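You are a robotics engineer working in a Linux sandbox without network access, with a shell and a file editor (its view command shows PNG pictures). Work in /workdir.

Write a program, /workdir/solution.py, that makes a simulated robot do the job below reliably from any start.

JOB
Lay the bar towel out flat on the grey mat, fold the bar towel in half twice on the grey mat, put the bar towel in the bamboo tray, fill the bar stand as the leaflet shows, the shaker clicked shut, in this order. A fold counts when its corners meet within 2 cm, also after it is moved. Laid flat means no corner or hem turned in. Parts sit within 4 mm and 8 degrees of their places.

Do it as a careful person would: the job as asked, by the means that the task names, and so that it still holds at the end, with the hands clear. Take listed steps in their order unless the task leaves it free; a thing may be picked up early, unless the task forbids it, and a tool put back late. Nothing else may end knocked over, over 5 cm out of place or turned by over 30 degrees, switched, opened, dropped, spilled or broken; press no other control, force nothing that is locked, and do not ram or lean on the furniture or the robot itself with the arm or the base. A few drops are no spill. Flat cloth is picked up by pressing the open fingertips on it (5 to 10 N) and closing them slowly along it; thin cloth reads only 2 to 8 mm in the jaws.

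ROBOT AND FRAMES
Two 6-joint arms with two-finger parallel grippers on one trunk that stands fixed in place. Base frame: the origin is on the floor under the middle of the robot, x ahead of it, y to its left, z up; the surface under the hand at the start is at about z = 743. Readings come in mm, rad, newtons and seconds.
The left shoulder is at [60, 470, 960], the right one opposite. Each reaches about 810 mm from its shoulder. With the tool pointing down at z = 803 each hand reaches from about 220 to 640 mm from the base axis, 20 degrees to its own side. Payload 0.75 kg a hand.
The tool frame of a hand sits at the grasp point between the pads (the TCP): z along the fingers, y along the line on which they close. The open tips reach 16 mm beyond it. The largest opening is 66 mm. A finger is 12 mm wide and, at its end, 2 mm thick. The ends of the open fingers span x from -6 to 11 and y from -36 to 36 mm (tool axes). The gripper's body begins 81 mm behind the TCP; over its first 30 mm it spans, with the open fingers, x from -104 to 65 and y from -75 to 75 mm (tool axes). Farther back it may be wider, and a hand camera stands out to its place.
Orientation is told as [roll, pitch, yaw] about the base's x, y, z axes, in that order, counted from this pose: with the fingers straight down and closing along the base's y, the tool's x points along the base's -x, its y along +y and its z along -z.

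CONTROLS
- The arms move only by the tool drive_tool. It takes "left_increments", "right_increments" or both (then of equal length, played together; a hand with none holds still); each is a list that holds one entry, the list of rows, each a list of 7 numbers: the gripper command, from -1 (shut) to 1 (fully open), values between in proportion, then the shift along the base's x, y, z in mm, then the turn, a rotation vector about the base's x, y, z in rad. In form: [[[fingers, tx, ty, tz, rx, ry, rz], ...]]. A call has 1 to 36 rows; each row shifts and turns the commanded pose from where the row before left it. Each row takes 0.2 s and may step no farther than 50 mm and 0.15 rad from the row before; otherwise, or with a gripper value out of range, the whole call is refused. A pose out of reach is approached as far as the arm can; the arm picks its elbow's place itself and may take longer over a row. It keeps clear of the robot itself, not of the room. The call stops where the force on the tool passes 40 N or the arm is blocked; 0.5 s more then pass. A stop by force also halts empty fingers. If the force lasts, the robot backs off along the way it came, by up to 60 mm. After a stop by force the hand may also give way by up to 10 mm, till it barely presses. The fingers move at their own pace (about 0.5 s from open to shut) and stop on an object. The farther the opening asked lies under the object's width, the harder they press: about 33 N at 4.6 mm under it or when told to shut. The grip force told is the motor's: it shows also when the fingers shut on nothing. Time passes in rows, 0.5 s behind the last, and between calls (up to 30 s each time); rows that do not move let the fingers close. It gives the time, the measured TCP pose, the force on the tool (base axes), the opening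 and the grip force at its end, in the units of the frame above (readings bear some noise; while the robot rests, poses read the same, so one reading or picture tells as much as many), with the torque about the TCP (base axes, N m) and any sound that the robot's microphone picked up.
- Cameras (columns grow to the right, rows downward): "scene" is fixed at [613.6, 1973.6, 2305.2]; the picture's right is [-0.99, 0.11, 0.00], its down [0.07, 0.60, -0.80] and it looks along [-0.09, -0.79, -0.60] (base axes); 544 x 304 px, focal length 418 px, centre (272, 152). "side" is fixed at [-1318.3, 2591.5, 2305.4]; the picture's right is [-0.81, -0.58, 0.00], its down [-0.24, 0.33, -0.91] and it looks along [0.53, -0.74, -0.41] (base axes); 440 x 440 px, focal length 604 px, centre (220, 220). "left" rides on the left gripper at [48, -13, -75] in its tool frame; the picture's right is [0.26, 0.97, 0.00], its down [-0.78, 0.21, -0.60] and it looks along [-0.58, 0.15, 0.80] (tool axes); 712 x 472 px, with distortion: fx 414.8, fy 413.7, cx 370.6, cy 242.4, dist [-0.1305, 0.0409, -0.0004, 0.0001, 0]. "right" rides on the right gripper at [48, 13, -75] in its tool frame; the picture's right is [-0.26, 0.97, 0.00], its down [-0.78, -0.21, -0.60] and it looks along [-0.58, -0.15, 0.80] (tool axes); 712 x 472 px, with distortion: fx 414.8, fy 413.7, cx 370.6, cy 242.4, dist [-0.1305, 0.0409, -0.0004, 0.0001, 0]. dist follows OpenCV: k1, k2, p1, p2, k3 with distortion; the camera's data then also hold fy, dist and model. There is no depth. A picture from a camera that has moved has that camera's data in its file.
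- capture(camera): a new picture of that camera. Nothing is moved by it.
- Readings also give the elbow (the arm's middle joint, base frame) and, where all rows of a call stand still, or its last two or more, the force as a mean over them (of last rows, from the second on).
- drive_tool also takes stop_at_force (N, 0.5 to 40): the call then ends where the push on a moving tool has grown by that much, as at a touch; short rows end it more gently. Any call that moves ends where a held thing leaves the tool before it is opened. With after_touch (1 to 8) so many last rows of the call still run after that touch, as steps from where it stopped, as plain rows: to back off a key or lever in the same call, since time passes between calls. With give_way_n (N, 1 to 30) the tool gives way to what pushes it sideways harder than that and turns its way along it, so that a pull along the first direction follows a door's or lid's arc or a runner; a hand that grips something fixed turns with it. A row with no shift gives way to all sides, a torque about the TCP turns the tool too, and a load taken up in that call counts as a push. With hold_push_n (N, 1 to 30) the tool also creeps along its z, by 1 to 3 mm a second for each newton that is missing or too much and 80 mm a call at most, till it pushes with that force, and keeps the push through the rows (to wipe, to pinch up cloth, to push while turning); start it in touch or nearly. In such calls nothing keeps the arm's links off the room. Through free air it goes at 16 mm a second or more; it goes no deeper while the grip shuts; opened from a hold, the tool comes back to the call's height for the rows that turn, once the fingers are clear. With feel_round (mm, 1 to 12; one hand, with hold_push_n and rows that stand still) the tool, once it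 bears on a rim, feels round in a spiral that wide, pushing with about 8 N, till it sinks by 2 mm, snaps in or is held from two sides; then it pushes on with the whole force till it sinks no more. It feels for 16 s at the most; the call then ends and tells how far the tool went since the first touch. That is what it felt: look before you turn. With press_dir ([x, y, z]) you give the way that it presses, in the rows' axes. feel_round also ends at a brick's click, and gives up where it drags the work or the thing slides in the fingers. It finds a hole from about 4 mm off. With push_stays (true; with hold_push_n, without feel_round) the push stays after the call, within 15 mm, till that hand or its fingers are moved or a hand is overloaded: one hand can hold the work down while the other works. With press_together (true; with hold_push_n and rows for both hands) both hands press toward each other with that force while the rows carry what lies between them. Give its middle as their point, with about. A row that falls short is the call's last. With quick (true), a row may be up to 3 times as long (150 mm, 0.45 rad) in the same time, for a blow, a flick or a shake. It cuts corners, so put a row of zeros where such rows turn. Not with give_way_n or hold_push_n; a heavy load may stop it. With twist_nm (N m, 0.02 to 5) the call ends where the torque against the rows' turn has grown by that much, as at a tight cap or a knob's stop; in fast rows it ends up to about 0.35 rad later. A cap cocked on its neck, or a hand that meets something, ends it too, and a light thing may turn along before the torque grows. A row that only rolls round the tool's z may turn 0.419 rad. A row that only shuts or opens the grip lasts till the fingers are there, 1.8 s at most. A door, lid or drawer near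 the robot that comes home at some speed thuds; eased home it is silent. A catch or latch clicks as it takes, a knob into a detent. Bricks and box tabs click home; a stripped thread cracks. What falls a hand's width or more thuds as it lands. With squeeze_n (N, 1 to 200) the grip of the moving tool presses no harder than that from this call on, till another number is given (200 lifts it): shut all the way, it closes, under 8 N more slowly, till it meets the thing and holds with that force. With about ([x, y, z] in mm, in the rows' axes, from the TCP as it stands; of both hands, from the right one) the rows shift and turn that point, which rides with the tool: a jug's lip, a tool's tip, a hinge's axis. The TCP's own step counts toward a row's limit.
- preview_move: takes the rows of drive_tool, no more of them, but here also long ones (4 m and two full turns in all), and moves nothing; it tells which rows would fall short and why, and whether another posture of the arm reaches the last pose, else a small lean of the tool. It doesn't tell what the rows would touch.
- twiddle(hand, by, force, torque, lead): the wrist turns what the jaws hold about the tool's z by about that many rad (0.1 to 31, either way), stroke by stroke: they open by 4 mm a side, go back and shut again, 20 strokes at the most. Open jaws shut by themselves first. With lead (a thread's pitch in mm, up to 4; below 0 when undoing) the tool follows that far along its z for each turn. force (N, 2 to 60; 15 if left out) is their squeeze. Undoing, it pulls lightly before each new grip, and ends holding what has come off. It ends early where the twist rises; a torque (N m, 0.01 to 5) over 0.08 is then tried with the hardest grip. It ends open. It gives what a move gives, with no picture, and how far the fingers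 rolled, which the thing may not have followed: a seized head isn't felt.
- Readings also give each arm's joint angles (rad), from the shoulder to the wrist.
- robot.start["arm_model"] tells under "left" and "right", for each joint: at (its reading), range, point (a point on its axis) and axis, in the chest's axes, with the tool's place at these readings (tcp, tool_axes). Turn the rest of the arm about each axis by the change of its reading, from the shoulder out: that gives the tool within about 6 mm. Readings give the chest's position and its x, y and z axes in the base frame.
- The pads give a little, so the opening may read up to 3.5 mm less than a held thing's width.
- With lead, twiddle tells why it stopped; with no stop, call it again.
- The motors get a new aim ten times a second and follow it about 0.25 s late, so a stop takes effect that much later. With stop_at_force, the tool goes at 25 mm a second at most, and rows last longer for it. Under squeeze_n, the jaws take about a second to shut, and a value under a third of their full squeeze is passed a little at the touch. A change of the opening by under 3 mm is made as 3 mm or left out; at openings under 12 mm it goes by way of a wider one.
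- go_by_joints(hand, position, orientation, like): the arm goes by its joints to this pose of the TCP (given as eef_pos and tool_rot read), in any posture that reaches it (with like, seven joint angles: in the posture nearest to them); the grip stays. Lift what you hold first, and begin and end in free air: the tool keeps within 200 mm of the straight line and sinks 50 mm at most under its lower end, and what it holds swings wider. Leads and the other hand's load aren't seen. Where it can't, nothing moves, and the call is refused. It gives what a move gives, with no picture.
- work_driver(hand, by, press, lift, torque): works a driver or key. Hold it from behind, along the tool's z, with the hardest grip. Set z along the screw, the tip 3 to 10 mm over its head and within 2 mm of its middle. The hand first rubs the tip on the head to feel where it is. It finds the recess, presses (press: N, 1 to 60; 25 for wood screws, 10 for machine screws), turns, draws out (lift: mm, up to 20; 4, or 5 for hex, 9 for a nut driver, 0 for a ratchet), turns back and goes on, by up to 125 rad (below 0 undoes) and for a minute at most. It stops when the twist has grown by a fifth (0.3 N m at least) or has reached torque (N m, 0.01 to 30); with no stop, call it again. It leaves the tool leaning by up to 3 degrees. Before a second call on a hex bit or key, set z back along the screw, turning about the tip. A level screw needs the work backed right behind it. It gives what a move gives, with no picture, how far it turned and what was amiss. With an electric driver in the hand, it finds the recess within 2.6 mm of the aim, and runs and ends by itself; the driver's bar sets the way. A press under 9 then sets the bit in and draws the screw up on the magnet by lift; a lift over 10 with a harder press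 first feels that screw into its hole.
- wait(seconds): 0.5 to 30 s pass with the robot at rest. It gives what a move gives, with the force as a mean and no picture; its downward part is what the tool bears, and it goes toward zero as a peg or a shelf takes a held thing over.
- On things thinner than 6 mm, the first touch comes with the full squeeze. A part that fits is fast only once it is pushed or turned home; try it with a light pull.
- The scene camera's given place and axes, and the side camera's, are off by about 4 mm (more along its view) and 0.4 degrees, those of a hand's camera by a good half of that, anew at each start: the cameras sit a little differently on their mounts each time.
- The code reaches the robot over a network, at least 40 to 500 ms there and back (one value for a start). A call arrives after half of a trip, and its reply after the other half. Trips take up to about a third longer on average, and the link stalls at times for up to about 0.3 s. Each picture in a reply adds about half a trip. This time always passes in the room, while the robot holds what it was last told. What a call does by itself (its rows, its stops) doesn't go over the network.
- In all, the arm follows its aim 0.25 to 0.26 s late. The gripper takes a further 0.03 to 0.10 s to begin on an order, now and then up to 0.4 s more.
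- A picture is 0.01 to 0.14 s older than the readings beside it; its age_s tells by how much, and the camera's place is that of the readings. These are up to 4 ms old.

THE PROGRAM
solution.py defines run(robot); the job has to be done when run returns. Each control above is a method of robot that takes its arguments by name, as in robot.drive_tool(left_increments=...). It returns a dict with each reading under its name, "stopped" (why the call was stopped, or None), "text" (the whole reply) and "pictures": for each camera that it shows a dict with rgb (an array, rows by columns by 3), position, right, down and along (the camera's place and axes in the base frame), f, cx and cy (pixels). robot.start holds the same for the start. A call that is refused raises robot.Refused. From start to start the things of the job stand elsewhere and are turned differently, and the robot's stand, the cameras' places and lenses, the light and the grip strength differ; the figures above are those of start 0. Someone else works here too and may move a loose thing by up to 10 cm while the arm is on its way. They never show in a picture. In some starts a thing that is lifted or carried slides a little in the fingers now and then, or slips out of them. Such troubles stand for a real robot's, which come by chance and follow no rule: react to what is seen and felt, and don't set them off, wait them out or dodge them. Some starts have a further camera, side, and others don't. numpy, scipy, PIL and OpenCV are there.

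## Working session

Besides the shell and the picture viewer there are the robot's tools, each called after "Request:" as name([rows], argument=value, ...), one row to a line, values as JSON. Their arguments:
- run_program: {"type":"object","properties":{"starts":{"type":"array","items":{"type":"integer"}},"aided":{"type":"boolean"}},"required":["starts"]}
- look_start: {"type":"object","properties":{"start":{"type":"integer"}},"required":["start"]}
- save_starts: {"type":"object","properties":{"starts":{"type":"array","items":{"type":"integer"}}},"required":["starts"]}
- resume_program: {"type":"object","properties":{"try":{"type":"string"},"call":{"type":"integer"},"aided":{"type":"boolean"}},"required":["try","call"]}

Start 0 reads:
time: 0.0
left_eef_pos: [315.8, 161.1, 1057.3]
left_tool_rot: [0.01, 0.007, -0.002]
left_contact_force: [0.2, -0.8, 0.3]
left_wrist_torque: [-0.02, -0.01, -0.01]
left_finger_gap: 66.0
left_grasp_force: 0.0
left_joint angles: [0.88, 0.15, 0.0, 1.389, 0.0, 1.616, 0.878]
left_elbow: [126.1, 390.2, 1248.0]
right_eef_pos: [269.1, -107.8, 1062.0]
right_tool_rot: [-0.011, 0.007, 0.0]
right_contact_force: [-0.3, 0.0, 0.2]
right_wrist_torque: [-0.02, 0.01, 0.01]
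right_finger_gap: 66.0
right_grasp_force: 0.1
right_joint angles: [1.047, 0.213, 0.0, 1.286, 0.0, 1.655, 1.045]
right_elbow: [120.8, -364.9, 1241.2]
chest position: [-0.0, -0.1, 960.1]
chest axes: [[1.0, 0.0, 0.0], [0.0, 1.0, 0.0], [0.0, 0.0, 1.0]]
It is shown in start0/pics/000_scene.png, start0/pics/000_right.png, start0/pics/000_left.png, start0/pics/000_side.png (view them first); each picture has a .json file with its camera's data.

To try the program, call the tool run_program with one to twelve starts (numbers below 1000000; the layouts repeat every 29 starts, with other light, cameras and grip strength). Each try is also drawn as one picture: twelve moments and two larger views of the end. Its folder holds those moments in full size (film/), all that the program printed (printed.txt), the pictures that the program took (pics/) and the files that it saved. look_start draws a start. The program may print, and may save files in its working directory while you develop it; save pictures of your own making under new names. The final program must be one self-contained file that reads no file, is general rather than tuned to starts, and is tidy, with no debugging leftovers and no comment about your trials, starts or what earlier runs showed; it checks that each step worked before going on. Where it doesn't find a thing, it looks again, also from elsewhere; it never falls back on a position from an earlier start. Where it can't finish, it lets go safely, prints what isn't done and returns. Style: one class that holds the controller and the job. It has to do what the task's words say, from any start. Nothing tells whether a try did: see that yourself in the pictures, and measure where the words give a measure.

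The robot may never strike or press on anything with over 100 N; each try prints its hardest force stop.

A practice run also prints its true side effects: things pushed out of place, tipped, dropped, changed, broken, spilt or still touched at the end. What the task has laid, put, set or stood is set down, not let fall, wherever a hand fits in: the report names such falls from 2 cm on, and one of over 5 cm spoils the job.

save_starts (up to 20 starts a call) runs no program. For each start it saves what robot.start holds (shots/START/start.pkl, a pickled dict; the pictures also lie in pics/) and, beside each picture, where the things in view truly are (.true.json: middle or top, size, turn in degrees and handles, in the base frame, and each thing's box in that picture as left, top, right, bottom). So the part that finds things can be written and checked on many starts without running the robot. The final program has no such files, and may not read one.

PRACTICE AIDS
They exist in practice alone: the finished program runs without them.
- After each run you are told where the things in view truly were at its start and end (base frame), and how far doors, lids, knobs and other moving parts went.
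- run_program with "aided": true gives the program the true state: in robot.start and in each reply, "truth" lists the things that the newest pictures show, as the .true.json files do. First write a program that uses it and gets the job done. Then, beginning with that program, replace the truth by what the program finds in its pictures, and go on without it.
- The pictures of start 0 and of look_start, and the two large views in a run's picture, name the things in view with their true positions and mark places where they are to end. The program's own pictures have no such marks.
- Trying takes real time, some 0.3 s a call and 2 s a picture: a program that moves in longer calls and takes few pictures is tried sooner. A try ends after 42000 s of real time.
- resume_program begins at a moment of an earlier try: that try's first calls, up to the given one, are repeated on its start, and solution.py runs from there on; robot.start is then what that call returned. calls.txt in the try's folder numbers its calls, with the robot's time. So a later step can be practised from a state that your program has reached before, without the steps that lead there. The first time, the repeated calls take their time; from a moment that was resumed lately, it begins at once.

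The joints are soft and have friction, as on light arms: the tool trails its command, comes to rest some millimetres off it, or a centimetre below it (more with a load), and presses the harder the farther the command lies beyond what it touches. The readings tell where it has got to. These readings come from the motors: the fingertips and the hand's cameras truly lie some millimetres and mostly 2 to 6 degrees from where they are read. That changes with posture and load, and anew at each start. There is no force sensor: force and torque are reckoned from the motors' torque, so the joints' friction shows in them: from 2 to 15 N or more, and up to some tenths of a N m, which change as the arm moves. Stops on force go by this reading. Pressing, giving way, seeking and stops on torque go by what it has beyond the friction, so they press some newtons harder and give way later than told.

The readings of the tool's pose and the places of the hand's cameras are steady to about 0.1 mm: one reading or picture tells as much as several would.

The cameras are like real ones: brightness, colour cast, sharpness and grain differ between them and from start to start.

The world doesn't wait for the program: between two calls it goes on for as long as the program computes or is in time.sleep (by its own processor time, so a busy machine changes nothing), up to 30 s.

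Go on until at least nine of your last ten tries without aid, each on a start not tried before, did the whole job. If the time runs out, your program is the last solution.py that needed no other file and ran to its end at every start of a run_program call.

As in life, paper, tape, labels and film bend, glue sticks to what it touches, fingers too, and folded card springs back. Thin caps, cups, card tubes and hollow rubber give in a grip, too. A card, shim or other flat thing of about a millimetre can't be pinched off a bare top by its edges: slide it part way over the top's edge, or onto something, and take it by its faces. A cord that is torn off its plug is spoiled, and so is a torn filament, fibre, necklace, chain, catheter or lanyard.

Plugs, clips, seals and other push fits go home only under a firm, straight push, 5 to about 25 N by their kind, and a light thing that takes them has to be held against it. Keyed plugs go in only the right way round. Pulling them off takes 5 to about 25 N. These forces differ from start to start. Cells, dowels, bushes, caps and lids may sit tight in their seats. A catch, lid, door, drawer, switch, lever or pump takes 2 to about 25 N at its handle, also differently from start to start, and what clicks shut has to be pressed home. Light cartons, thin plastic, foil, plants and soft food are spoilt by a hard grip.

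```bash
cd /workdir; ls -laR . | head -50; cat start0/pics/*.json; nproc; free -g; python3 -c "import cv2, scipy, numpy; print(cv2.__version__, scipy.__version__, numpy.__version__)"; pip list 2>/dev/null
```

```text
.:
total 16
drwxr-xr-x  4 agent agent 4096 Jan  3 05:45 .
drwxr-xr-x 22 root  root  4096 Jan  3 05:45 ..
drwxr-xr-x  2 agent agent 4096 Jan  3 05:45 pics
drwxr-xr-x  3 agent agent 4096 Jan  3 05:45 start0

./pics:
total 8
drwxr-xr-x 2 agent agent 4096 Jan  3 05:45 .
drwxr-xr-x 4 agent agent 4096 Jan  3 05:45 ..

./start0:
total 12
drwxr-xr-x 3 agent agent 4096 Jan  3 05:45 .
drwxr-xr-x 4 agent agent 4096 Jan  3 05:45 ..
drwxr-xr-x 2 agent agent 4096 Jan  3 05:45 pics

./start0/pics:
total 1464
drwxr-xr-x 2 agent agent   4096 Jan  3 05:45 .
drwxr-xr-x 3 agent agent   4096 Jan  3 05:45 ..
-rw-r--r-- 1 agent agent    274 Jan  1  1970 000_left.json
-rw-r--r-- 1 agent agent 485318 Jan  1  1970 000_left.png
-rw-r--r-- 1 agent agent    276 Jan  1  1970 000_right.json
-rw-r--r-- 1 agent agent 446532 Jan  1  1970 000_right.png
-rw-r--r-- 1 agent agent    197 Jan  1  1970 000_scene.json
-rw-r--r-- 1 agent agent 255778 Jan  1  1970 000_scene.png
-rw-r--r-- 1 agent agent    199 Jan  1  1970 000_side.json
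-rw-r--r-- 1 agent agent 278154 Jan  1  1970 000_side.png
{"position": [268.4, 148.6, 1133.6], "right": [-0.2549, 0.9669, 0.0124], "down": [0.7802, 0.198, 0.5934], "along": [0.5713, 0.1609, -0.8048], "f": 414.8, "cx": 370.6, "cy": 242.4, "fy": 413.7, "dist": [-0.1305, 0.0409, -0.0004, 0.0001, 0], "model": "radial", "age_s": 0.029}{"position": [222.5, -95.1, 1137.1], "right": [0.2556, 0.9667, -0.012], "down": [0.7795, -0.1987, 0.5941], "along": [0.5719, -0.1612, -0.8043], "f": 414.8, "cx": 370.6, "cy": 242.4, "fy": 413.7, "dist": [-0.1305, 0.0409, -0.0004, 0.0001, 0], "model": "radial", "age_s": 0.039}{"position": [613.6, 1973.6, 2305.2], "right": [-0.9938, 0.1113, 0.0], "down": [0.0672, 0.5995, -0.7975], "along": [-0.0888, -0.7926, -0.6033], "f": 417.6, "cx": 272.0, "cy": 152.0, "age_s": 0.037}{"position": [-1318.3, 2591.5, 2305.4], "right": [-0.8148, -0.5797, 0.0], "down": [-0.2372, 0.3334, -0.9124], "along": [0.529, -0.7435, -0.4092], "f": 604.4, "cx": 220.0, "cy": 220.0, "age_s": 0.019}2
               total        used        free      shared  buff/cache   available
Mem:               3           0           3           0           0           3
Swap:              0           0           0
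4.12.0 1.16.1 2.3.5
```

View /workdir/start0/pics/000_scene.png

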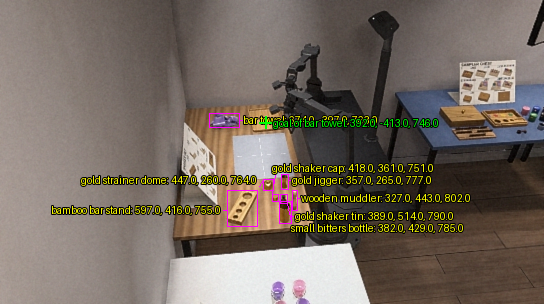

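View /workdir/start0/pics/000_right.png

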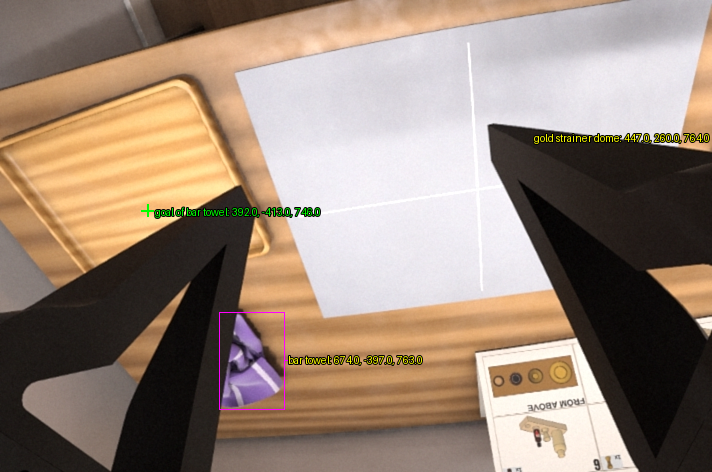

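View /workdir/start0/pics/000_left.png

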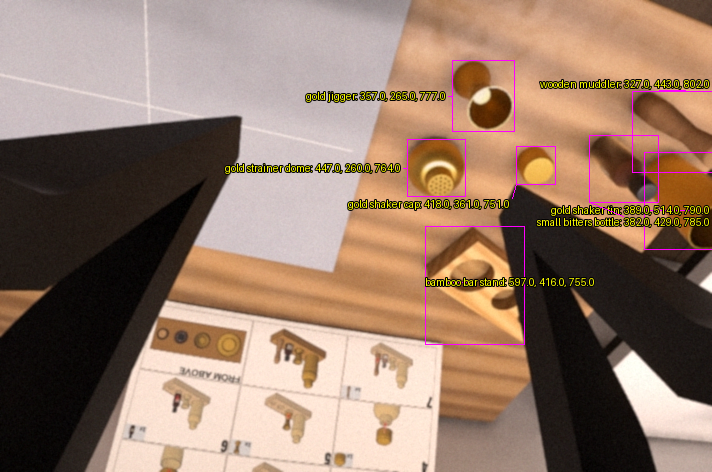

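View /workdir/start0/pics/000_side.png

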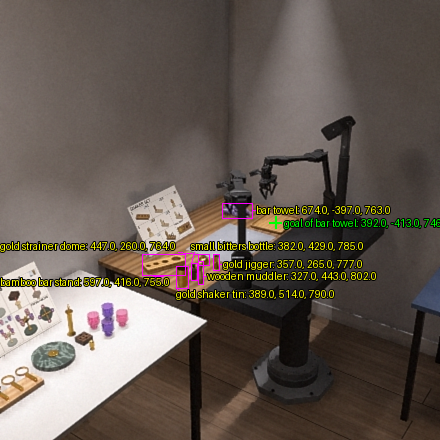

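Request:
save_starts(starts=[0,1,2,3,4,5,6,7,8,9,10,11,12,13,14,15,16,17,18,19])

```text
shots/0: start.pkl, pics/000_scene.true.json, pics/000_right.true.json, pics/000_left.true.json, pics/000_side.true.json
shots/1: start.pkl, pics/000_scene.true.json, pics/000_right.true.json, pics/000_left.true.json, pics/000_side.true.json
shots/2: start.pkl, pics/000_scene.true.json, pics/000_right.true.json, pics/000_left.true.json, pics/000_side.true.json
shots/3: start.pkl, pics/000_scene.true.json, pics/000_right.true.json, pics/000_left.true.json, pics/000_side.true.json
shots/4: start.pkl, pics/000_scene.true.json, pics/000_right.true.json, pics/000_left.true.json, pics/000_side.true.json
shots/5: start.pkl, pics/000_scene.true.json, pics/000_right.true.json, pics/000_left.true.json, pics/000_side.true.json
shots/6: start.pkl, pics/000_scene.true.json, pics/000_right.true.json, pics/000_left.true.json, pics/000_side.true.json
shots/7: start.pkl, pics/000_scene.true.json, pics/000_right.true.json, pics/000_left.true.json, pics/000_side.true.json
shots/8: start.pkl, pics/000_scene.true.json, pics/000_right.true.json, pics/000_left.true.json, pics/000_side.true.json
shots/9: start.pkl, pics/000_scene.true.json, pics/000_right.true.json, pics/000_left.true.json, pics/000_side.true.json
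shots/10: start.pkl, pics/000_scene.true.json, pics/000_right.true.json, pics/000_left.true.json, pics/000_side.true.json
shots/11: start.pkl, pics/000_scene.true.json, pics/000_right.true.json, pics/000_left.true.json, pics/000_side.true.json
shots/12: start.pkl, pics/000_scene.true.json, pics/000_right.true.json, pics/000_left.true.json, pics/000_side.true.json
shots/13: start.pkl, pics/000_scene.true.json, pics/000_right.true.json, pics/000_left.true.json, pics/000_side.true.json
shots/14: start.pkl, pics/000_scene.true.json, pics/000_right.true.json, pics/000_left.true.json, pics/000_side.true.json
shots/15: start.pkl, pics/000_scene.true.json, pics/000_right.true.json, pics/000_left.true.json, pics/000_side.true.json
shots/16: start.pkl, pics/000_scene.true.json, pics/000_right.true.json, pics/000_left.true.json, pics/000_side.true.json
shots/17: start.pkl, pics/000_scene.true.json, pics/000_right.true.json, pics/000_left.true.json, pics/000_side.true.json
shots/18: start.pkl, pics/000_scene.true.json, pics/000_right.true.json, pics/000_left.true.json, pics/000_side.true.json
shots/19: start.pkl, pics/000_scene.true.json, pics/000_right.true.json, pics/000_left.true.json, pics/000_side.true.json
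```

```bash
cd /workdir; ls shots/0 shots/0/pics; cat shots/0/pics/000_scene.true.json; echo; python3 -c "
import pickle
d=pickle.load(open('shots/0/start.pkl','rb'))
for k,v in d.items():
    if k=='pictures':
        for c,p in v.items(): print(c,{a:(b if a!='rgb' else b.shape) for a,b in p.items()})
    else: print(k,repr(v))
"
```

```text
shots/0:
pics
start.pkl

shots/0/pics:
000_left.json
000_left.png
000_left.true.json
000_right.json
000_right.png
000_right.true.json
000_scene.json
000_scene.png
000_scene.true.json
000_side.json
000_side.png
000_side.true.json
{"time_s": 0.0, "things": [{"name": "bar towel", "centre": [674.0, -397.0, 763.0], "corners": [[745.0, -347.0, 758.0], [578.0, -377.0, 754.0], [612.0, -490.0, 741.0], [776.0, -385.0, 743.0]], "top_z": 810.0, "own_corners": [[721.0, -451.0, 752.0], [776.0, -385.0, 743.0], [745.0, -347.0, 758.0], [612.0, -490.0, 741.0]], "lies_open": 0.19, "box": [209, 113, 239, 127]}, {"name": "grey mat", "top": [456.0, -30.0, 743.0], "size": [440.0, 340.0], "yaw": -90.0}, {"name": "towel tray", "top": [392.0, -413.0, 746.0], "size": [253.0, 203.0], "yaw": -86.0}, {"name": "bamboo bar stand", "centre": [597.0, 416.0, 755.0], "size": [220.0, 80.0, 30.0], "yaw": 65.0, "tilt": 0, "foot_top_z": [740.0, 770.0], "box": [227, 190, 257, 226]}, {"name": "gold shaker tin", "centre": [389.0, 514.0, 790.0], "size": [58.0, 58.0, 100.0], "yaw": -4.0, "tilt": 0, "foot_top_z": [740.0, 840.0], "box": [279, 201, 291, 223]}, {"name": "gold jigger", "centre": [357.0, 265.0, 777.0], "size": [36.0, 34.0, 74.0], "yaw": -46.0, "tilt": 0, "foot_top_z": [740.0, 814.0], "box": [281, 174, 288, 189]}, {"name": "small bitters bottle", "centre": [382.0, 429.0, 785.0], "size": [31.0, 31.0, 90.0], "yaw": 95.0, "tilt": 0, "foot_top_z": [740.0, 830.0], "box":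 [280, 194, 287, 203]}, {"name": "wooden muddler", "centre": [327.0, 443.0, 802.0], "size": [26.0, 26.0, 125.0], "yaw": -121.0, "tilt": 0, "foot_top_z": [740.0, 865.0], "box": [292, 190, 297, 210]}, {"name": "gold strainer dome", "centre": [447.0, 260.0, 764.0], "size": [58.0, 58.0, 49.0], "yaw": -162.0, "tilt": 0, "foot_top_z": [740.0, 789.0], "box": [263, 179, 273, 190]}, {"name": "gold shaker cap", "centre": [418.0, 361.0, 751.0], "size": [34.0, 34.0, 23.0], "yaw": 12.0, "tilt": 0, "foot_top_z": [740.0, 763.0], "box": [272, 194, 278, 201]}]}
stopped None
text 'time: 0.0\nleft_eef_pos: [315.8, 161.1, 1057.3]\nleft_tool_rot: [0.01, 0.007, -0.002]\nleft_contact_force: [0.2, -0.8, 0.3]\nleft_wrist_torque: [-0.02, -0.01, -0.01]\nleft_finger_gap: 66.0\nleft_grasp_force: 0.0\nleft_joint angles: [0.88, 0.15, 0.0, 1.389, 0.0, 1.616, 0.878]\nleft_elbow: [126.1, 390.2, 1248.0]\nright_eef_pos: [269.1, -107.8, 1062.0]\nright_tool_rot: [-0.011, 0.007, 0.0]\nright_contact_force: [-0.3, 0.0, 0.2]\nright_wrist_torque: [-0.02, 0.01, 0.01]\nright_finger_gap: 66.0\nright_grasp_force: 0.1\nright_joint angles: [1.047, 0.213, 0.0, 1.286, 0.0, 1.655, 1.045]\nright_elbow: [120.8, -364.9, 1241.2]\nchest position: [-0.0, -0.1, 960.1]\nchest axes: [[1.0, 0.0, 0.0], [0.0, 1.0, 0.0], [0.0, 0.0, 1.0]]'
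time 0.0
left_eef_pos [315.8, 161.1, 1057.3]
left_tool_rot [0.01, 0.007, -0.002]
left_contact_force [0.2, -0.8, 0.3]
left_wrist_torque [-0.02, -0.01, -0.01]
left_finger_gap 66.0
left_grasp_force 0.0
left_joint angles [0.88, 0.15, 0.0, 1.389, 0.0, 1.616, 0.878]
left_elbow [126.1, 390.2, 1248.0]
right_eef_pos [269.1, -107.8, 1062.0]
right_tool_rot [-0.011, 0.007, 0.0]
right_contact_force [-0.3, 0.0, 0.2]
right_wrist_torque [-0.02, 0.01, 0.01]
right_finger_gap 66.0
right_grasp_force 0.1
right_joint angles [1.047, 0.213, 0.0, 1.286, 0.0, 1.655, 1.045]
right_elbow [120.8, -364.9, 1241.2]
chest position [-0.0, -0.1, 960.1]
chest axes [[1.0, 0.0, 0.0], [0.0, 1.0, 0.0], [0.0, 0.0, 1.0]]
scene {'position': array([ 613.6, 1973.6, 2305.2]), 'right': array([-0.9938,  0.1113,  0.    ]), 'down': array([ 0.0672,  0.5995, -0.7975]), 'along': array([-0.0888, -0.7926, -0.6033]), 'f': 417.6, 'cx': 272.0, 'cy': 152.0, 'age_s': 0.037, 'rgb': (304, 544, 3)}
right {'position': array([ 222.5,  -95.1, 1137.1]), 'right': array([ 0.2556,  0.9667, -0.012 ]), 'down': array([ 0.7795, -0.1987,  0.5941]), 'along': array([ 0.5719, -0.1612, -0.8043]), 'f': 414.8, 'cx': 370.6, 'cy': 242.4, 'fy': 413.7, 'dist': array([-1.305e-01,  4.090e-02, -4.000e-04,  1.000e-04,  0.000e+00]), 'model': 'radial', 'age_s': 0.039, 'rgb': (472, 712, 3)}
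left {'position': array([ 268.4,  148.6, 1133.6]), 'right': array([-0.2549,  0.9669,  0.0124]), 'down': array([0.7802, 0.198 , 0.5934]), 'along': array([ 0.5713,  0.1609, -0.8048]), 'f': 414.8, 'cx': 370.6, 'cy': 242.4, 'fy': 413.7, 'dist': array([-1.305e-01,  4.090e-02, -4.000e-04,  1.000e-04,  0.000e+00]), 'model': 'radial', 'age_s': 0.029, 'rgb': (472, 712, 3)}
side {'position': array([-1318.3,  2591.5,  2305.4]), 'right': array([-0.8148, -0.5797,  0.    ]), 'down': array([-0.2372,  0.3334, -0.9124]), 'along': array([ 0.529 , -0.7435, -0.4092]), 'f': 604.4, 'cx': 220.0, 'cy': 220.0, 'age_s': 0.019, 'rgb': (440, 440, 3)}
arm_model {'left': {'at': [0.8793, 0.1501, 0.0, 1.38911, -0.00035, 1.61548, 0.8772], 'range': [[-3.05433, 3.05433], [-1.81514, 1.22173], [0.0, 0.0], [0.03491, 3.10669], [-3.05433, 3.05433], [-1.8326, 2.19911], [-3.05433, 3.05433]], 'point': [[60.0, 470.0, -48.0], [60.0, 470.0, 0.0], [60.0, 470.0, 0.0], [126.2, 390.1, 287.7], [253.6, 236.1, 294.0], [317.4, 159.1, 297.2], [316.5, 160.2, 192.5]], 'axis': [[0.0, 0.0, -1.0], [0.7703, 0.6377, 0.0], [0.0, 0.0, 0.0], [0.7703, 0.6377, 0.0], [-0.6373, 0.7699, -0.0316], [0.7703, 0.6377, 0.0003], [0.0081, -0.0103, 0.9999]], 'slides': [False, False, False, False, False, False, False], 'tcp': [315.8, 161.2, 97.5], 'tool_axes': [[-1.0, 0.0013, 0.0073], [0.0014, 0.9999, 0.0103], [-0.0073, 0.0103, -0.9999]]}, 'right': {'at': [1.0465, 0.21293, 0.0, 1.28718, 0.00035, 1.65475, 1.04598], 'range': [[-3.05433, 3.05433], [-1.81514, 1.22173], [0.0, 0.0], [0.03491, 3.10669], [-3.05433, 3.05433], [-1.8326, 2.19911], [-3.05433, 3.05433]], 'point': [[60.0, -470.0, -48.1], [60.0, -470.0, 0.0], [60.0, -470.0, 0.0], [120.9, -364.7, 280.6], [220.7, -192.0, 294.8], [270.7, -105.7, 301.8], [269.9, -106.8, 197.1]], 'axis': [[0.0, 0.0, 1.0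], [-0.8657, 0.5005, 0.0], [0.0, 0.0, 0.0], [-0.8657, 0.5005, 0.0], [0.4993, 0.8636, 0.0707], [-0.8657, 0.5005, 0.0004], [-0.007, -0.0113, -0.9999]], 'slides': [False, False, False, False, False, False, False], 'tcp': [269.3, -107.9, 102.1], 'tool_axes': [[-1.0, 0.0001, 0.0062], [0.0001, 0.9999, -0.0113], [-0.0062, -0.0113, -0.9999]]}}
```

```bash
cd /workdir; mkdir -p tools view; cat > tools/sum.py <<'E'
import json,glob,sys,pickle,os
for s in sorted(int(os.path.basename(p)) for p in glob.glob('shots/*')):
    T={}
    for c in ['scene','side','left','right']:
        p=f'shots/{s}/pics/000_{c}.true.json'
        if os.path.exists(p):
            for t in json.load(open(p))['things']: T[t['name']]=t
    d=pickle.load(open(f'shots/{s}/start.pkl','rb'))
    print('==',s,d['left_eef_pos'],d['right_eef_pos'],list(d['pictures']),d['pictures']['scene']['position'],d['pictures']['scene']['f'],d['pictures']['left']['f'],d['pictures']['left']['rgb'].shape,d['chest position'])
    for n,t in T.items():
        print('   ',n,t.get('centre',t.get('top')),t.get('size'),t.get('yaw'),t.get('lies_open',''),t.get('top_z',''), t.get('tilt',''))
E
python3 tools/sum.py
```

```text
== 0 [315.8, 161.1, 1057.3] [269.1, -107.8, 1062.0] ['scene', 'right', 'left', 'side'] [ 613.6 1973.6 2305.2] 417.6 414.8 (472, 712, 3) [-0.0, -0.1, 960.1]
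    bar towel [674.0, -397.0, 763.0] None None 0.19 810.0 
    grey mat [456.0, -30.0, 743.0] [440.0, 340.0] -90.0   
    towel tray [392.0, -413.0, 746.0] [253.0, 203.0] -86.0   
    bamboo bar stand [597.0, 416.0, 755.0] [220.0, 80.0, 30.0] 65.0   0
    gold shaker tin [389.0, 514.0, 790.0] [58.0, 58.0, 100.0] -4.0   0
    gold jigger [357.0, 265.0, 777.0] [36.0, 34.0, 74.0] -46.0   0
    small bitters bottle [382.0, 429.0, 785.0] [31.0, 31.0, 90.0] 95.0   0
    wooden muddler [327.0, 443.0, 802.0] [26.0, 26.0, 125.0] -121.0   0
    gold strainer dome [447.0, 260.0, 764.0] [58.0, 58.0, 49.0] -162.0   0
    gold shaker cap [418.0, 361.0, 751.0] [34.0, 34.0, 23.0] 12.0   0
== 1 [327.6, 134.7, 1032.0] [450.1, -275.4, 998.2] ['scene', 'right', 'left', 'side'] [ 767.2 -406.4 2059.8] 330.6 414.8 (472, 712, 3) [0.2, -0.2, 960.1]
    bar towel [650.0, -393.0, 761.0] None None 0.19 803.0 
    grey mat [456.0, -30.0, 743.0] [440.0, 340.0] -90.0   
    towel tray [389.0, -443.0, 746.0] [253.0, 203.0] -94.0   
    bamboo bar stand [540.0, 317.0, 755.0] [220.0, 80.0, 30.0] -4.0   0
    gold shaker tin [551.0, 453.0, 790.0] [58.0, 58.0, 100.0] -63.0   0
    gold jigger [271.0, 284.0, 777.0] [36.0, 34.0, 74.0] -27.0   0
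    small bitters bottle [371.0, 284.0, 785.0] [31.0, 31.0, 90.0] 106.0   0
    wooden muddler [351.0, 413.0, 802.0] [26.0, 26.0, 125.0] -104.0   0
    gold strainer dome [380.0, 490.0, 764.0] [58.0, 58.0, 49.0] -163.0   0
    gold shaker cap [298.0, 353.0, 751.0] [34.0, 34.0, 23.0] 153.0   0
    bamboo tray [389.0, -443.0, 751.0] [265.0, 215.0, 22.0] -94.0   0
== 2 [329.5, 129.8, 1014.4] [315.7, -160.0, 1037.1] ['scene', 'right', 'left', 'side'] [ 813.3 2449.8 1481.3] 417.6 414.8 (472, 712, 3) [0.0, -0.1, 960.0]
    bar towel [650.0, -303.0, 761.0] None None 0.18 812.0 
    grey mat [456.0, 20.0, 743.0] [440.0, 340.0] -90.0   
    towel tray [409.0, -406.0, 746.0] [253.0, 203.0] -90.0   
    bamboo bar stand [585.0, 359.0, 755.0] [220.0, 80.0, 30.0] -103.0   0
    gold shaker tin [473.0, 456.0, 790.0] [58.0, 58.0, 100.0] 80.0   0
    gold jigger [283.0, 460.0, 777.0] [36.0, 34.0, 74.0] -109.0   0
    small bitters bottle [424.0, 367.0, 785.0] [31.0, 31.0, 90.0] -136.0   0
    wooden muddler [399.0, 477.0, 802.0] [26.0, 26.0, 125.0] -111.0   0
    gold strainer dome [332.0, 303.0, 764.0] [58.0, 58.0, 49.0] 111.0   0
    gold shaker cap [343.0, 389.0, 751.0] [34.0, 34.0, 23.0] 114.0   0
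    bamboo tray [409.0, -406.0, 751.0] [265.0, 215.0, 22.0] -90.0   0
== 3 [333.7, 119.3, 990.9] [377.2, -180.9, 999.4] ['scene', 'right', 'left', 'side'] [ 783.7    2.6 2326. ] 417.6 414.8 (472, 712, 3) [-0.1, -0.0, 960.2]
    bar towel [665.0, -371.0, 761.0] None None 0.2 800.0 
    grey mat [456.0, -30.0, 743.0] [440.0, 340.0] -90.0   
    towel tray [378.0, -436.0, 746.0] [253.0, 203.0] -92.0   
    bamboo bar stand [557.0, 428.0, 755.0] [220.0, 80.0, 30.0] -5.0   0
    gold shaker tin [366.0, 462.0, 790.0] [58.0, 58.0, 100.0] -98.0   0
    gold jigger [291.0, 447.0, 777.0] [36.0, 34.0, 74.0] -27.0   0
    small bitters bottle [355.0, 279.0, 785.0] [31.0, 31.0, 90.0] -124.0   0
    wooden muddler [297.0, 386.0, 802.0] [26.0, 26.0, 125.0] -73.0   0
    gold strainer dome [438.0, 319.0, 764.0] [58.0, 58.0, 49.0] -104.0   0
    gold shaker cap [544.0, 309.0, 751.0] [34.0, 34.0, 23.0] 163.0   0
    bamboo tray [378.0, -436.0, 751.0] [265.0, 215.0, 22.0] -92.0   0
== 4 [334.8, 116.0, 1037.7] [318.2, -154.8, 1064.6] ['scene', 'right', 'left', 'side'] [ 665.5 2014.6 2171.2] 417.6 414.8 (472, 712, 3) [-0.1, 0.1, 960.1]
    bar towel [574.0, -377.0, 762.0] None None 0.2 811.0 
    grey mat [406.0, 20.0, 743.0] [440.0, 340.0] -90.0   
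    towel tray [351.0, -410.0, 746.0] [253.0, 203.0] -87.0   
    bamboo bar stand [532.0, 439.0, 755.0] [220.0, 80.0, 30.0] -79.0   0
    gold shaker tin [321.0, 516.0, 790.0] [58.0, 58.0, 100.0] 97.0   0
    gold jigger [304.0, 293.0, 777.0] [36.0, 34.0, 74.0] -1.0   0
    small bitters bottle [261.0, 349.0, 785.0] [31.0, 31.0, 90.0] -117.0   0
    wooden muddler [323.0, 364.0, 802.0] [26.0, 26.0, 125.0] -93.0   0
    gold strainer dome [423.0, 384.0, 764.0] [58.0, 58.0, 49.0] 87.0   0
    gold shaker cap [534.0, 273.0, 751.0] [34.0, 34.0, 23.0] 31.0   0
    bamboo tray [351.0, -410.0, 751.0] [265.0, 215.0, 22.0] -87.0   0
== 5 [272.4, 102.1, 1076.5] [383.8, -164.6, 960.9] ['scene', 'right', 'left', 'side'] [-133.7   -5.3 1495.4] 236.3 414.8 (472, 712, 3) [-0.0, -0.1, 959.9]
    bar towel [648.0, -414.0, 763.0] None None 0.17 829.0 
    grey mat [456.0, -30.0, 743.0] [440.0, 340.0] -90.0   
    towel tray [393.0, -449.0, 746.0] [253.0, 203.0] -91.0   
    bamboo bar stand [605.0, 335.0, 755.0] [220.0, 80.0, 30.0] 99.0   0
    gold shaker tin [467.0, 451.0, 790.0] [58.0, 58.0, 100.0] -12.0   0
    gold jigger [337.0, 256.0, 777.0] [36.0, 34.0, 74.0] -60.0   0
    small bitters bottle [395.0, 447.0, 785.0] [31.0, 31.0, 90.0] 121.0   0
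    wooden muddler [410.0, 381.0, 802.0] [26.0, 26.0, 125.0] -84.0   0
    gold strainer dome [499.0, 337.0, 764.0] [58.0, 58.0, 49.0] -81.0   0
    gold shaker cap [308.0, 390.0, 751.0] [34.0, 34.0, 23.0] 180.0   0
    bamboo tray [393.0, -449.0, 751.0] [265.0, 215.0, 22.0] -91.0   0
== 6 [264.2, 120.1, 1080.8] [327.8, -135.1, 1027.9] ['scene', 'right', 'left', 'side'] [ 418.9 2130.8 2328.8] 417.6 414.8 (472, 712, 3) [-0.1, -0.1, 960.0]
    bar towel [617.0, -292.0, 762.0] None None 0.2 810.0 
    grey mat [406.0, 20.0, 743.0] [440.0, 340.0] -90.0   
    towel tray [324.0, -401.0, 746.0] [253.0, 203.0] -88.0   
    bamboo bar stand [582.0, 407.0, 755.0] [220.0, 80.0, 30.0] -80.0   0
    gold shaker tin [344.0, 326.0, 790.0] [58.0, 58.0, 100.0] 48.0   0
    gold jigger [258.0, 311.0, 777.0] [36.0, 34.0, 74.0] 94.0   0
    small bitters bottle [446.0, 416.0, 785.0] [31.0, 31.0, 90.0] 11.0   0
    wooden muddler [310.0, 413.0, 802.0] [26.0, 26.0, 125.0] -106.0   0
    gold strainer dome [389.0, 539.0, 764.0] [58.0, 58.0, 49.0] 156.0   0
    gold shaker cap [480.0, 283.0, 751.0] [34.0, 34.0, 23.0] 127.0   0
    bamboo tray [324.0, -401.0, 751.0] [265.0, 215.0, 22.0] -88.0   0
== 7 [273.9, 96.5, 1082.2] [356.8, -217.5, 1014.9] ['scene', 'right', 'left', 'side'] [ 772.3 -159.5 2208.5] 417.6 414.8 (472, 712, 3) [-0.1, 0.1, 960.2]
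    bar towel [628.0, -363.0, 759.0] None None 0.22 804.0 
    grey mat [406.0, -30.0, 743.0] [440.0, 340.0] -90.0   
    towel tray [331.0, -431.0, 746.0] [253.0, 203.0] -87.0   
    bamboo bar stand [560.0, 375.0, 755.0] [220.0, 80.0, 30.0] -62.0   0
    gold shaker tin [309.0, 459.0, 790.0] [58.0, 58.0, 100.0] 8.0   0
    gold jigger [305.0, 235.0, 777.0] [36.0, 34.0, 74.0] 109.0   0
    small bitters bottle [520.0, 221.0, 785.0] [31.0, 31.0, 90.0] 57.0   0
    wooden muddler [285.0, 357.0, 802.0] [26.0, 26.0, 125.0] -82.0   0
    gold strainer dome [362.0, 344.0, 764.0] [58.0, 58.0, 49.0] -34.0   0
    gold shaker cap [275.0, 307.0, 751.0] [34.0, 34.0, 23.0] -90.0   0
    bamboo tray [331.0, -431.0, 751.0] [265.0, 215.0, 22.0] -87.0   0
== 8 [272.7, 100.9, 1070.7] [379.8, -175.0, 1000.5] ['scene', 'right', 'left', 'side'] [-739.1 2720.2 2204.3] 417.6 414.8 (472, 712, 3) [0.0, -0.1, 960.1]
    bar towel [627.0, -422.0, 761.0] None None 0.18 815.0 
    grey mat [456.0, -30.0, 743.0] [440.0, 340.0] -90.0   
    towel tray [404.0, -452.0, 746.0] [253.0, 203.0] -91.0   
    bamboo bar stand [592.0, 238.0, 755.0] [220.0, 80.0, 30.0] -8.0   0
    gold shaker tin [385.0, 305.0, 790.0] [58.0, 58.0, 100.0] -3.0   0
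    gold jigger [288.0, 280.0, 777.0] [36.0, 34.0, 74.0] 5.0   0
    small bitters bottle [445.0, 404.0, 785.0] [31.0, 31.0, 90.0] -172.0   0
    wooden muddler [355.0, 376.0, 802.0] [26.0, 26.0, 125.0] -86.0   0
    gold strainer dome [325.0, 478.0, 764.0] [58.0, 58.0, 49.0] 13.0   0
    gold shaker cap [478.0, 338.0, 751.0] [34.0, 34.0, 23.0] 125.0   0
    bamboo tray [404.0, -452.0, 751.0] [265.0, 215.0, 22.0] -91.0   0
== 9 [342.4, 93.2, 1030.3] [369.4, -245.3, 994.2] ['scene', 'right', 'left', 'side'] [-1192.4  3045.1  1583.5] 417.6 414.8 (472, 712, 3) [0.0, -0.0, 959.8]
    bar towel [655.0, -443.0, 762.0] None None 0.2 814.0 
    grey mat [456.0, -30.0, 743.0] [440.0, 340.0] -90.0   
    towel tray [390.0, -433.0, 746.0] [253.0, 203.0] -93.0   
    bamboo bar stand [623.0, 327.0, 755.0] [220.0, 80.0, 30.0] -71.0   0
    gold shaker tin [477.0, 483.0, 790.0] [58.0, 58.0, 100.0] 171.0   0
    gold jigger [407.0, 300.0, 777.0] [36.0, 34.0, 74.0] -139.0   0
    small bitters bottle [298.0, 330.0, 785.0] [31.0, 31.0, 90.0] -141.0   0
    wooden muddler [306.0, 410.0, 802.0] [26.0, 26.0, 125.0] -61.0   0
    gold strainer dome [427.0, 388.0, 764.0] [58.0, 58.0, 49.0] 90.0   0
    gold shaker cap [484.0, 257.0, 751.0] [34.0, 34.0, 23.0] 93.0   0
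    bamboo tray [390.0, -433.0, 751.0] [265.0, 215.0, 22.0] -93.0   0
== 10 [334.5, 115.3, 1043.3] [264.3, -119.0, 1091.5] ['scene', 'right', 'left', 'side'] [ 818.2 1748.3 2234.4] 417.6 414.8 (472, 712, 3) [0.1, -0.1, 959.9]
    bar towel [662.0, -362.0, 759.0] None None 0.21 798.0 
    grey mat [456.0, -30.0, 743.0] [440.0, 340.0] -90.0   
    towel tray [392.0, -456.0, 746.0] [253.0, 203.0] -84.0   
    bamboo bar stand [593.0, 341.0, 755.0] [220.0, 80.0, 30.0] -101.0   0
    gold shaker tin [478.0, 426.0, 790.0] [58.0, 58.0, 100.0] -110.0   0
    gold jigger [294.0, 503.0, 777.0] [36.0, 34.0, 74.0] 93.0   0
    small bitters bottle [360.0, 346.0, 785.0] [31.0, 31.0, 90.0] 105.0   0
    wooden muddler [344.0, 284.0, 802.0] [26.0, 26.0, 125.0] -74.0   0
    gold strainer dome [440.0, 265.0, 764.0] [58.0, 58.0, 49.0] 35.0   0
    gold shaker cap [333.0, 210.0, 751.0] [34.0, 34.0, 23.0] 11.0   0
== 11 [274.3, 95.4, 1063.9] [374.9, -186.1, 988.4] ['scene', 'right', 'left', 'side'] [ 754.6 -338.9 2124.8] 314.2 414.8 (472, 712, 3) [-0.1, 0.2, 960.0]
    bar towel [650.0, -357.0, 762.0] None None 0.18 812.0 
    grey mat [456.0, -30.0, 743.0] [440.0, 340.0] -90.0   
    towel tray [388.0, -423.0, 746.0] [253.0, 203.0] -95.0   
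    bamboo bar stand [594.0, 351.0, 755.0] [220.0, 80.0, 30.0] -60.0   0
    gold shaker tin [416.0, 327.0, 790.0] [58.0, 58.0, 100.0] 157.0   0
    gold jigger [312.0, 456.0, 777.0] [36.0, 34.0, 74.0] 147.0   0
    small bitters bottle [401.0, 407.0, 785.0] [31.0, 31.0, 90.0] -33.0   0
    wooden muddler [285.0, 332.0, 802.0] [26.0, 26.0, 125.0] -114.0   0
    gold strainer dome [419.0, 497.0, 764.0] [58.0, 58.0, 49.0] 111.0   0
    gold shaker cap [416.0, 228.0, 751.0] [34.0, 34.0, 23.0] -117.0   0
    bamboo tray [388.0, -423.0, 751.0] [265.0, 215.0, 22.0] -95.0   0
== 12 [359.7, 214.0, 1040.2] [271.9, -101.4, 1067.5] ['scene', 'right', 'left', 'side'] [-133.1    4.9 1496.1] 240.4 414.8 (472, 712, 3) [0.0, 0.0, 960.0]
    bar towel [618.0, -342.0, 762.0] None None 0.18 808.0 
    grey mat [406.0, 20.0, 743.0] [440.0, 340.0] -90.0   
    towel tray [343.0, -411.0, 746.0] [253.0, 203.0] -89.0   
    bamboo bar stand [589.0, 363.0, 755.0] [220.0, 80.0, 30.0] -87.0   0
    gold shaker tin [474.0, 308.0, 790.0] [58.0, 58.0, 100.0] -176.0   0
    gold jigger [275.0, 578.0, 777.0] [36.0, 34.0, 74.0] 95.0   0
    small bitters bottle [359.0, 334.0, 785.0] [31.0, 31.0, 90.0] 52.0   0
    wooden muddler [289.0, 446.0, 802.0] [26.0, 26.0, 125.0] -124.0   0
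    gold strainer dome [389.0, 466.0, 764.0] [58.0, 58.0, 49.0] 32.0   0
    gold shaker cap [304.0, 512.0, 751.0] [34.0, 34.0, 23.0] -111.0   0
== 13 [334.4, 117.4, 995.8] [373.6, -188.1, 1013.2] ['scene', 'right', 'left', 'side'] [-132.6    4.8 1496.7] 221.1 414.8 (472, 712, 3) [-0.2, 0.1, 960.1]
    bar towel [665.0, -334.0, 757.0] None None 0.22 797.0 
    grey mat [456.0, 20.0, 743.0] [440.0, 340.0] -90.0   
    towel tray [392.0, -389.0, 746.0] [253.0, 203.0] -89.0   
    bamboo bar stand [582.0, 377.0, 755.0] [220.0, 80.0, 30.0] 119.0   0
    gold shaker tin [398.0, 517.0, 790.0] [58.0, 58.0, 100.0] -94.0   0
    gold jigger [259.0, 232.0, 777.0] [36.0, 34.0, 74.0] 132.0   0
    small bitters bottle [332.0, 388.0, 785.0] [31.0, 31.0, 90.0] -63.0   0
    wooden muddler [344.0, 451.0, 802.0] [26.0, 26.0, 125.0] -79.0   0
    gold strainer dome [404.0, 315.0, 764.0] [58.0, 58.0, 49.0] 91.0   0
    gold shaker cap [319.0, 321.0, 751.0] [34.0, 34.0, 23.0] 10.0   0
    bamboo tray [392.0, -389.0, 751.0] [265.0, 215.0, 22.0] -89.0   0
== 14 [321.8, 147.7, 1041.6] [373.9, -188.1, 1021.0] ['scene', 'right', 'left', 'side'] [ 478.6 2230.  2195.2] 417.6 414.8 (472, 712, 3) [-0.0, -0.1, 960.3]
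    bar towel [628.0, -347.0, 762.0] None None 0.19 807.0 
    grey mat [456.0, -30.0, 743.0] [440.0, 340.0] -90.0   
    towel tray [386.0, -458.0, 746.0] [253.0, 203.0] -92.0   
    bamboo bar stand [602.0, 329.0, 755.0] [220.0, 80.0, 30.0] 58.0   0
    gold shaker tin [352.0, 472.0, 790.0] [58.0, 58.0, 100.0] 76.0   0
    gold jigger [411.0, 286.0, 777.0] [36.0, 34.0, 74.0] -90.0   0
    small bitters bottle [337.0, 249.0, 785.0] [31.0, 31.0, 90.0] -60.0   0
    wooden muddler [358.0, 394.0, 802.0] [26.0, 26.0, 125.0] -81.0   0
    gold strainer dome [453.0, 393.0, 764.0] [58.0, 58.0, 49.0] 74.0   0
    gold shaker cap [294.0, 359.0, 751.0] [34.0, 34.0, 23.0] 117.0   0
    bamboo tray [386.0, -458.0, 751.0] [265.0, 215.0, 22.0] -92.0   0
== 15 [348.5, 62.3, 990.8] [361.9, -211.5, 1039.0] ['scene', 'right', 'left', 'side'] [ 180.6 2892.1 1145. ] 417.6 414.8 (472, 712, 3) [-0.2, -0.0, 959.9]
    bar towel [577.0, -488.0, 761.0] None None 0.2 808.0 
    grey mat [406.0, -80.0, 743.0] [440.0, 340.0] -90.0   
    towel tray [356.0, -472.0, 746.0] [253.0, 203.0] -91.0   
    bamboo bar stand [551.0, 321.0, 755.0] [220.0, 80.0, 30.0] -87.0   0
    gold shaker tin [409.0, 382.0, 790.0] [58.0, 58.0, 100.0] -158.0   0
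    gold jigger [336.0, 318.0, 777.0] [36.0, 34.0, 74.0] 172.0   0
    small bitters bottle [276.0, 428.0, 785.0] [31.0, 31.0, 90.0] -103.0   0
    wooden muddler [407.0, 236.0, 802.0] [26.0, 26.0, 125.0] -87.0   0
    gold strainer dome [340.0, 218.0, 764.0] [58.0, 58.0, 49.0] 91.0   0
    bamboo tray [356.0, -472.0, 751.0] [265.0, 215.0, 22.0] -91.0   0
== 16 [334.2, 117.8, 1018.9] [381.6, -170.9, 990.7] ['scene', 'right', 'left', 'side'] [-126.     2.4 1506.2] 245.9 414.8 (472, 712, 3) [-0.1, -0.1, 959.9]
    bar towel [637.0, -445.0, 764.0] None None 0.2 817.0 
    grey mat [456.0, -30.0, 743.0] [440.0, 340.0] -90.0   
    towel tray [396.0, -410.0, 746.0] [253.0, 203.0] -88.0   
    bamboo bar stand [570.0, 348.0, 755.0] [220.0, 80.0, 30.0] -85.0   0
    gold shaker tin [422.0, 498.0, 790.0] [58.0, 58.0, 100.0] 27.0   0
    gold jigger [288.0, 229.0, 777.0] [36.0, 34.0, 74.0] 23.0   0
    small bitters bottle [410.0, 276.0, 785.0] [31.0, 31.0, 90.0] -48.0   0
    wooden muddler [383.0, 361.0, 802.0] [26.0, 26.0, 125.0] -112.0   0
    gold strainer dome [305.0, 320.0, 764.0] [58.0, 58.0, 49.0] -143.0   0
    gold shaker cap [438.0, 417.0, 751.0] [34.0, 34.0, 23.0] 154.0   0
    bamboo tray [396.0, -410.0, 751.0] [265.0, 215.0, 22.0] -88.0   0
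== 17 [340.7, 97.2, 1007.3] [320.0, -151.5, 1051.6] ['scene', 'right', 'left', 'side'] [ 737.9 -392.4 2082.8] 335.0 414.8 (472, 712, 3) [0.2, -0.1, 960.0]
    bar towel [609.0, -342.0, 760.0] None None 0.2 809.0 
    grey mat [406.0, -30.0, 743.0] [440.0, 340.0] -90.0   
    towel tray [338.0, -458.0, 746.0] [253.0, 203.0] -87.0   
    bamboo bar stand [532.0, 350.0, 755.0] [220.0, 80.0, 30.0] -72.0   0
    gold shaker tin [287.0, 490.0, 790.0] [58.0, 58.0, 100.0] 93.0   0
    gold jigger [262.0, 321.0, 777.0] [36.0, 34.0, 74.0] -91.0   0
    small bitters bottle [359.0, 367.0, 785.0] [31.0, 31.0, 90.0] -136.0   0
    wooden muddler [225.0, 385.0, 802.0] [26.0, 26.0, 125.0] -88.0   0
    gold strainer dome [379.0, 497.0, 764.0] [58.0, 58.0, 49.0] -46.0   0
    gold shaker cap [394.0, 255.0, 751.0] [34.0, 34.0, 23.0] 43.0   0
    bamboo tray [338.0, -458.0, 751.0] [265.0, 215.0, 22.0] -87.0   0
== 18 [334.4, 117.3, 1005.4] [266.8, -114.8, 1086.2] ['scene', 'right', 'left', 'side'] [-308.8 3880.4 1404.1] 417.6 414.8 (472, 712, 3) [-0.0, -0.0, 960.1]
    bar towel [682.0, -431.0, 765.0] None None 0.19 816.0 
    grey mat [456.0, -30.0, 743.0] [440.0, 340.0] -90.0   
    bamboo bar stand [605.0, 379.0, 755.0] [220.0, 80.0, 30.0] -107.0   0
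    gold shaker tin [408.0, 406.0, 790.0] [58.0, 58.0, 100.0] 114.0   0
    gold jigger [378.0, 308.0, 777.0] [36.0, 34.0, 74.0] -118.0   0
    small bitters bottle [387.0, 232.0, 785.0] [31.0, 31.0, 90.0] 80.0   0
    wooden muddler [298.0, 314.0, 802.0] [26.0, 26.0, 125.0] -79.0   0
    gold strainer dome [477.0, 312.0, 764.0] [58.0, 58.0, 49.0] 25.0   0
    gold shaker cap [290.0, 464.0, 751.0] [34.0, 34.0, 23.0] 160.0   0
== 19 [335.4, 113.0, 989.7] [376.4, -233.8, 1024.5] ['scene', 'right', 'left', 'side'] [-137.4  -10.5 1490. ] 232.0 414.8 (472, 712, 3) [0.0, -0.0, 959.9]
    bar towel [646.0, -349.0, 764.0] None None 0.17 826.0 
    grey mat [456.0, -30.0, 743.0] [440.0, 340.0] -90.0   
    towel tray [398.0, -415.0, 746.0] [253.0, 203.0] -88.0   
    bamboo bar stand [569.0, 314.0, 755.0] [220.0, 80.0, 30.0] 117.0   0
    gold shaker tin [406.0, 412.0, 790.0] [58.0, 58.0, 100.0] 36.0   0
    gold jigger [331.0, 254.0, 777.0] [36.0, 34.0, 74.0] 169.0   0
    small bitters bottle [531.0, 510.0, 785.0] [31.0, 31.0, 90.0] -176.0   0
    wooden muddler [314.0, 373.0, 802.0] [26.0, 26.0, 125.0] -67.0   0
    gold strainer dome [424.0, 258.0, 764.0] [58.0, 58.0, 49.0] -106.0   0
    gold shaker cap [333.0, 317.0, 751.0] [34.0, 34.0, 23.0] -151.0   0
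    bamboo tray [398.0, -415.0, 751.0] [265.0, 215.0, 22.0] -88.0   0
```

```bash
cd /workdir; cat > tools/mont.py <<'E'
import sys,cv2,numpy as np
def mont(files,out,cols=3,w=None,labels=None):
    ims=[cv2.imread(f) if isinstance(f,str) else f for f in files]
    W=w or max(i.shape[1] for i in ims)
    ims=[cv2.resize(i,(W,int(i.shape[0]*W/i.shape[1])),interpolation=cv2.INTER_AREA if W<i.shape[1] else cv2.INTER_CUBIC) for i in ims]
    H=max(i.shape[0] for i in ims)
    rows=(len(ims)+cols-1)//cols
    M=np.zeros((rows*H,cols*W,3),np.uint8)
    for k,i in enumerate(ims):
        i=i.copy()
        lab=labels[k] if labels else (files[k][-28:] if isinstance(files[k],str) else str(k))
        cv2.putText(i,lab,(4,14),0,0.45,(0,255,255),1)
        M[(k//cols)*H:(k//cols)*H+i.shape[0],(k%cols)*W:(k%cols+1)*W]=i
    cv2.imwrite(out,M)
if __name__=='__main__':
    mont(sys.argv[4:],sys.argv[1],int(sys.argv[2]),int(sys.argv[3]))
E
python3 tools/mont.py view/a.jpg 4 480 $(for i in $(seq 0 19); do echo shots/$i/pics/000_scene.png; done)
python3 tools/mont.py view/b.jpg 4 480 $(for i in $(seq 0 19); do echo shots/$i/pics/000_right.png; done)
python3 tools/mont.py view/c.jpg 4 480 $(for i in $(seq 0 19); do echo shots/$i/pics/000_left.png; done)
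```

```text
(no output)
```

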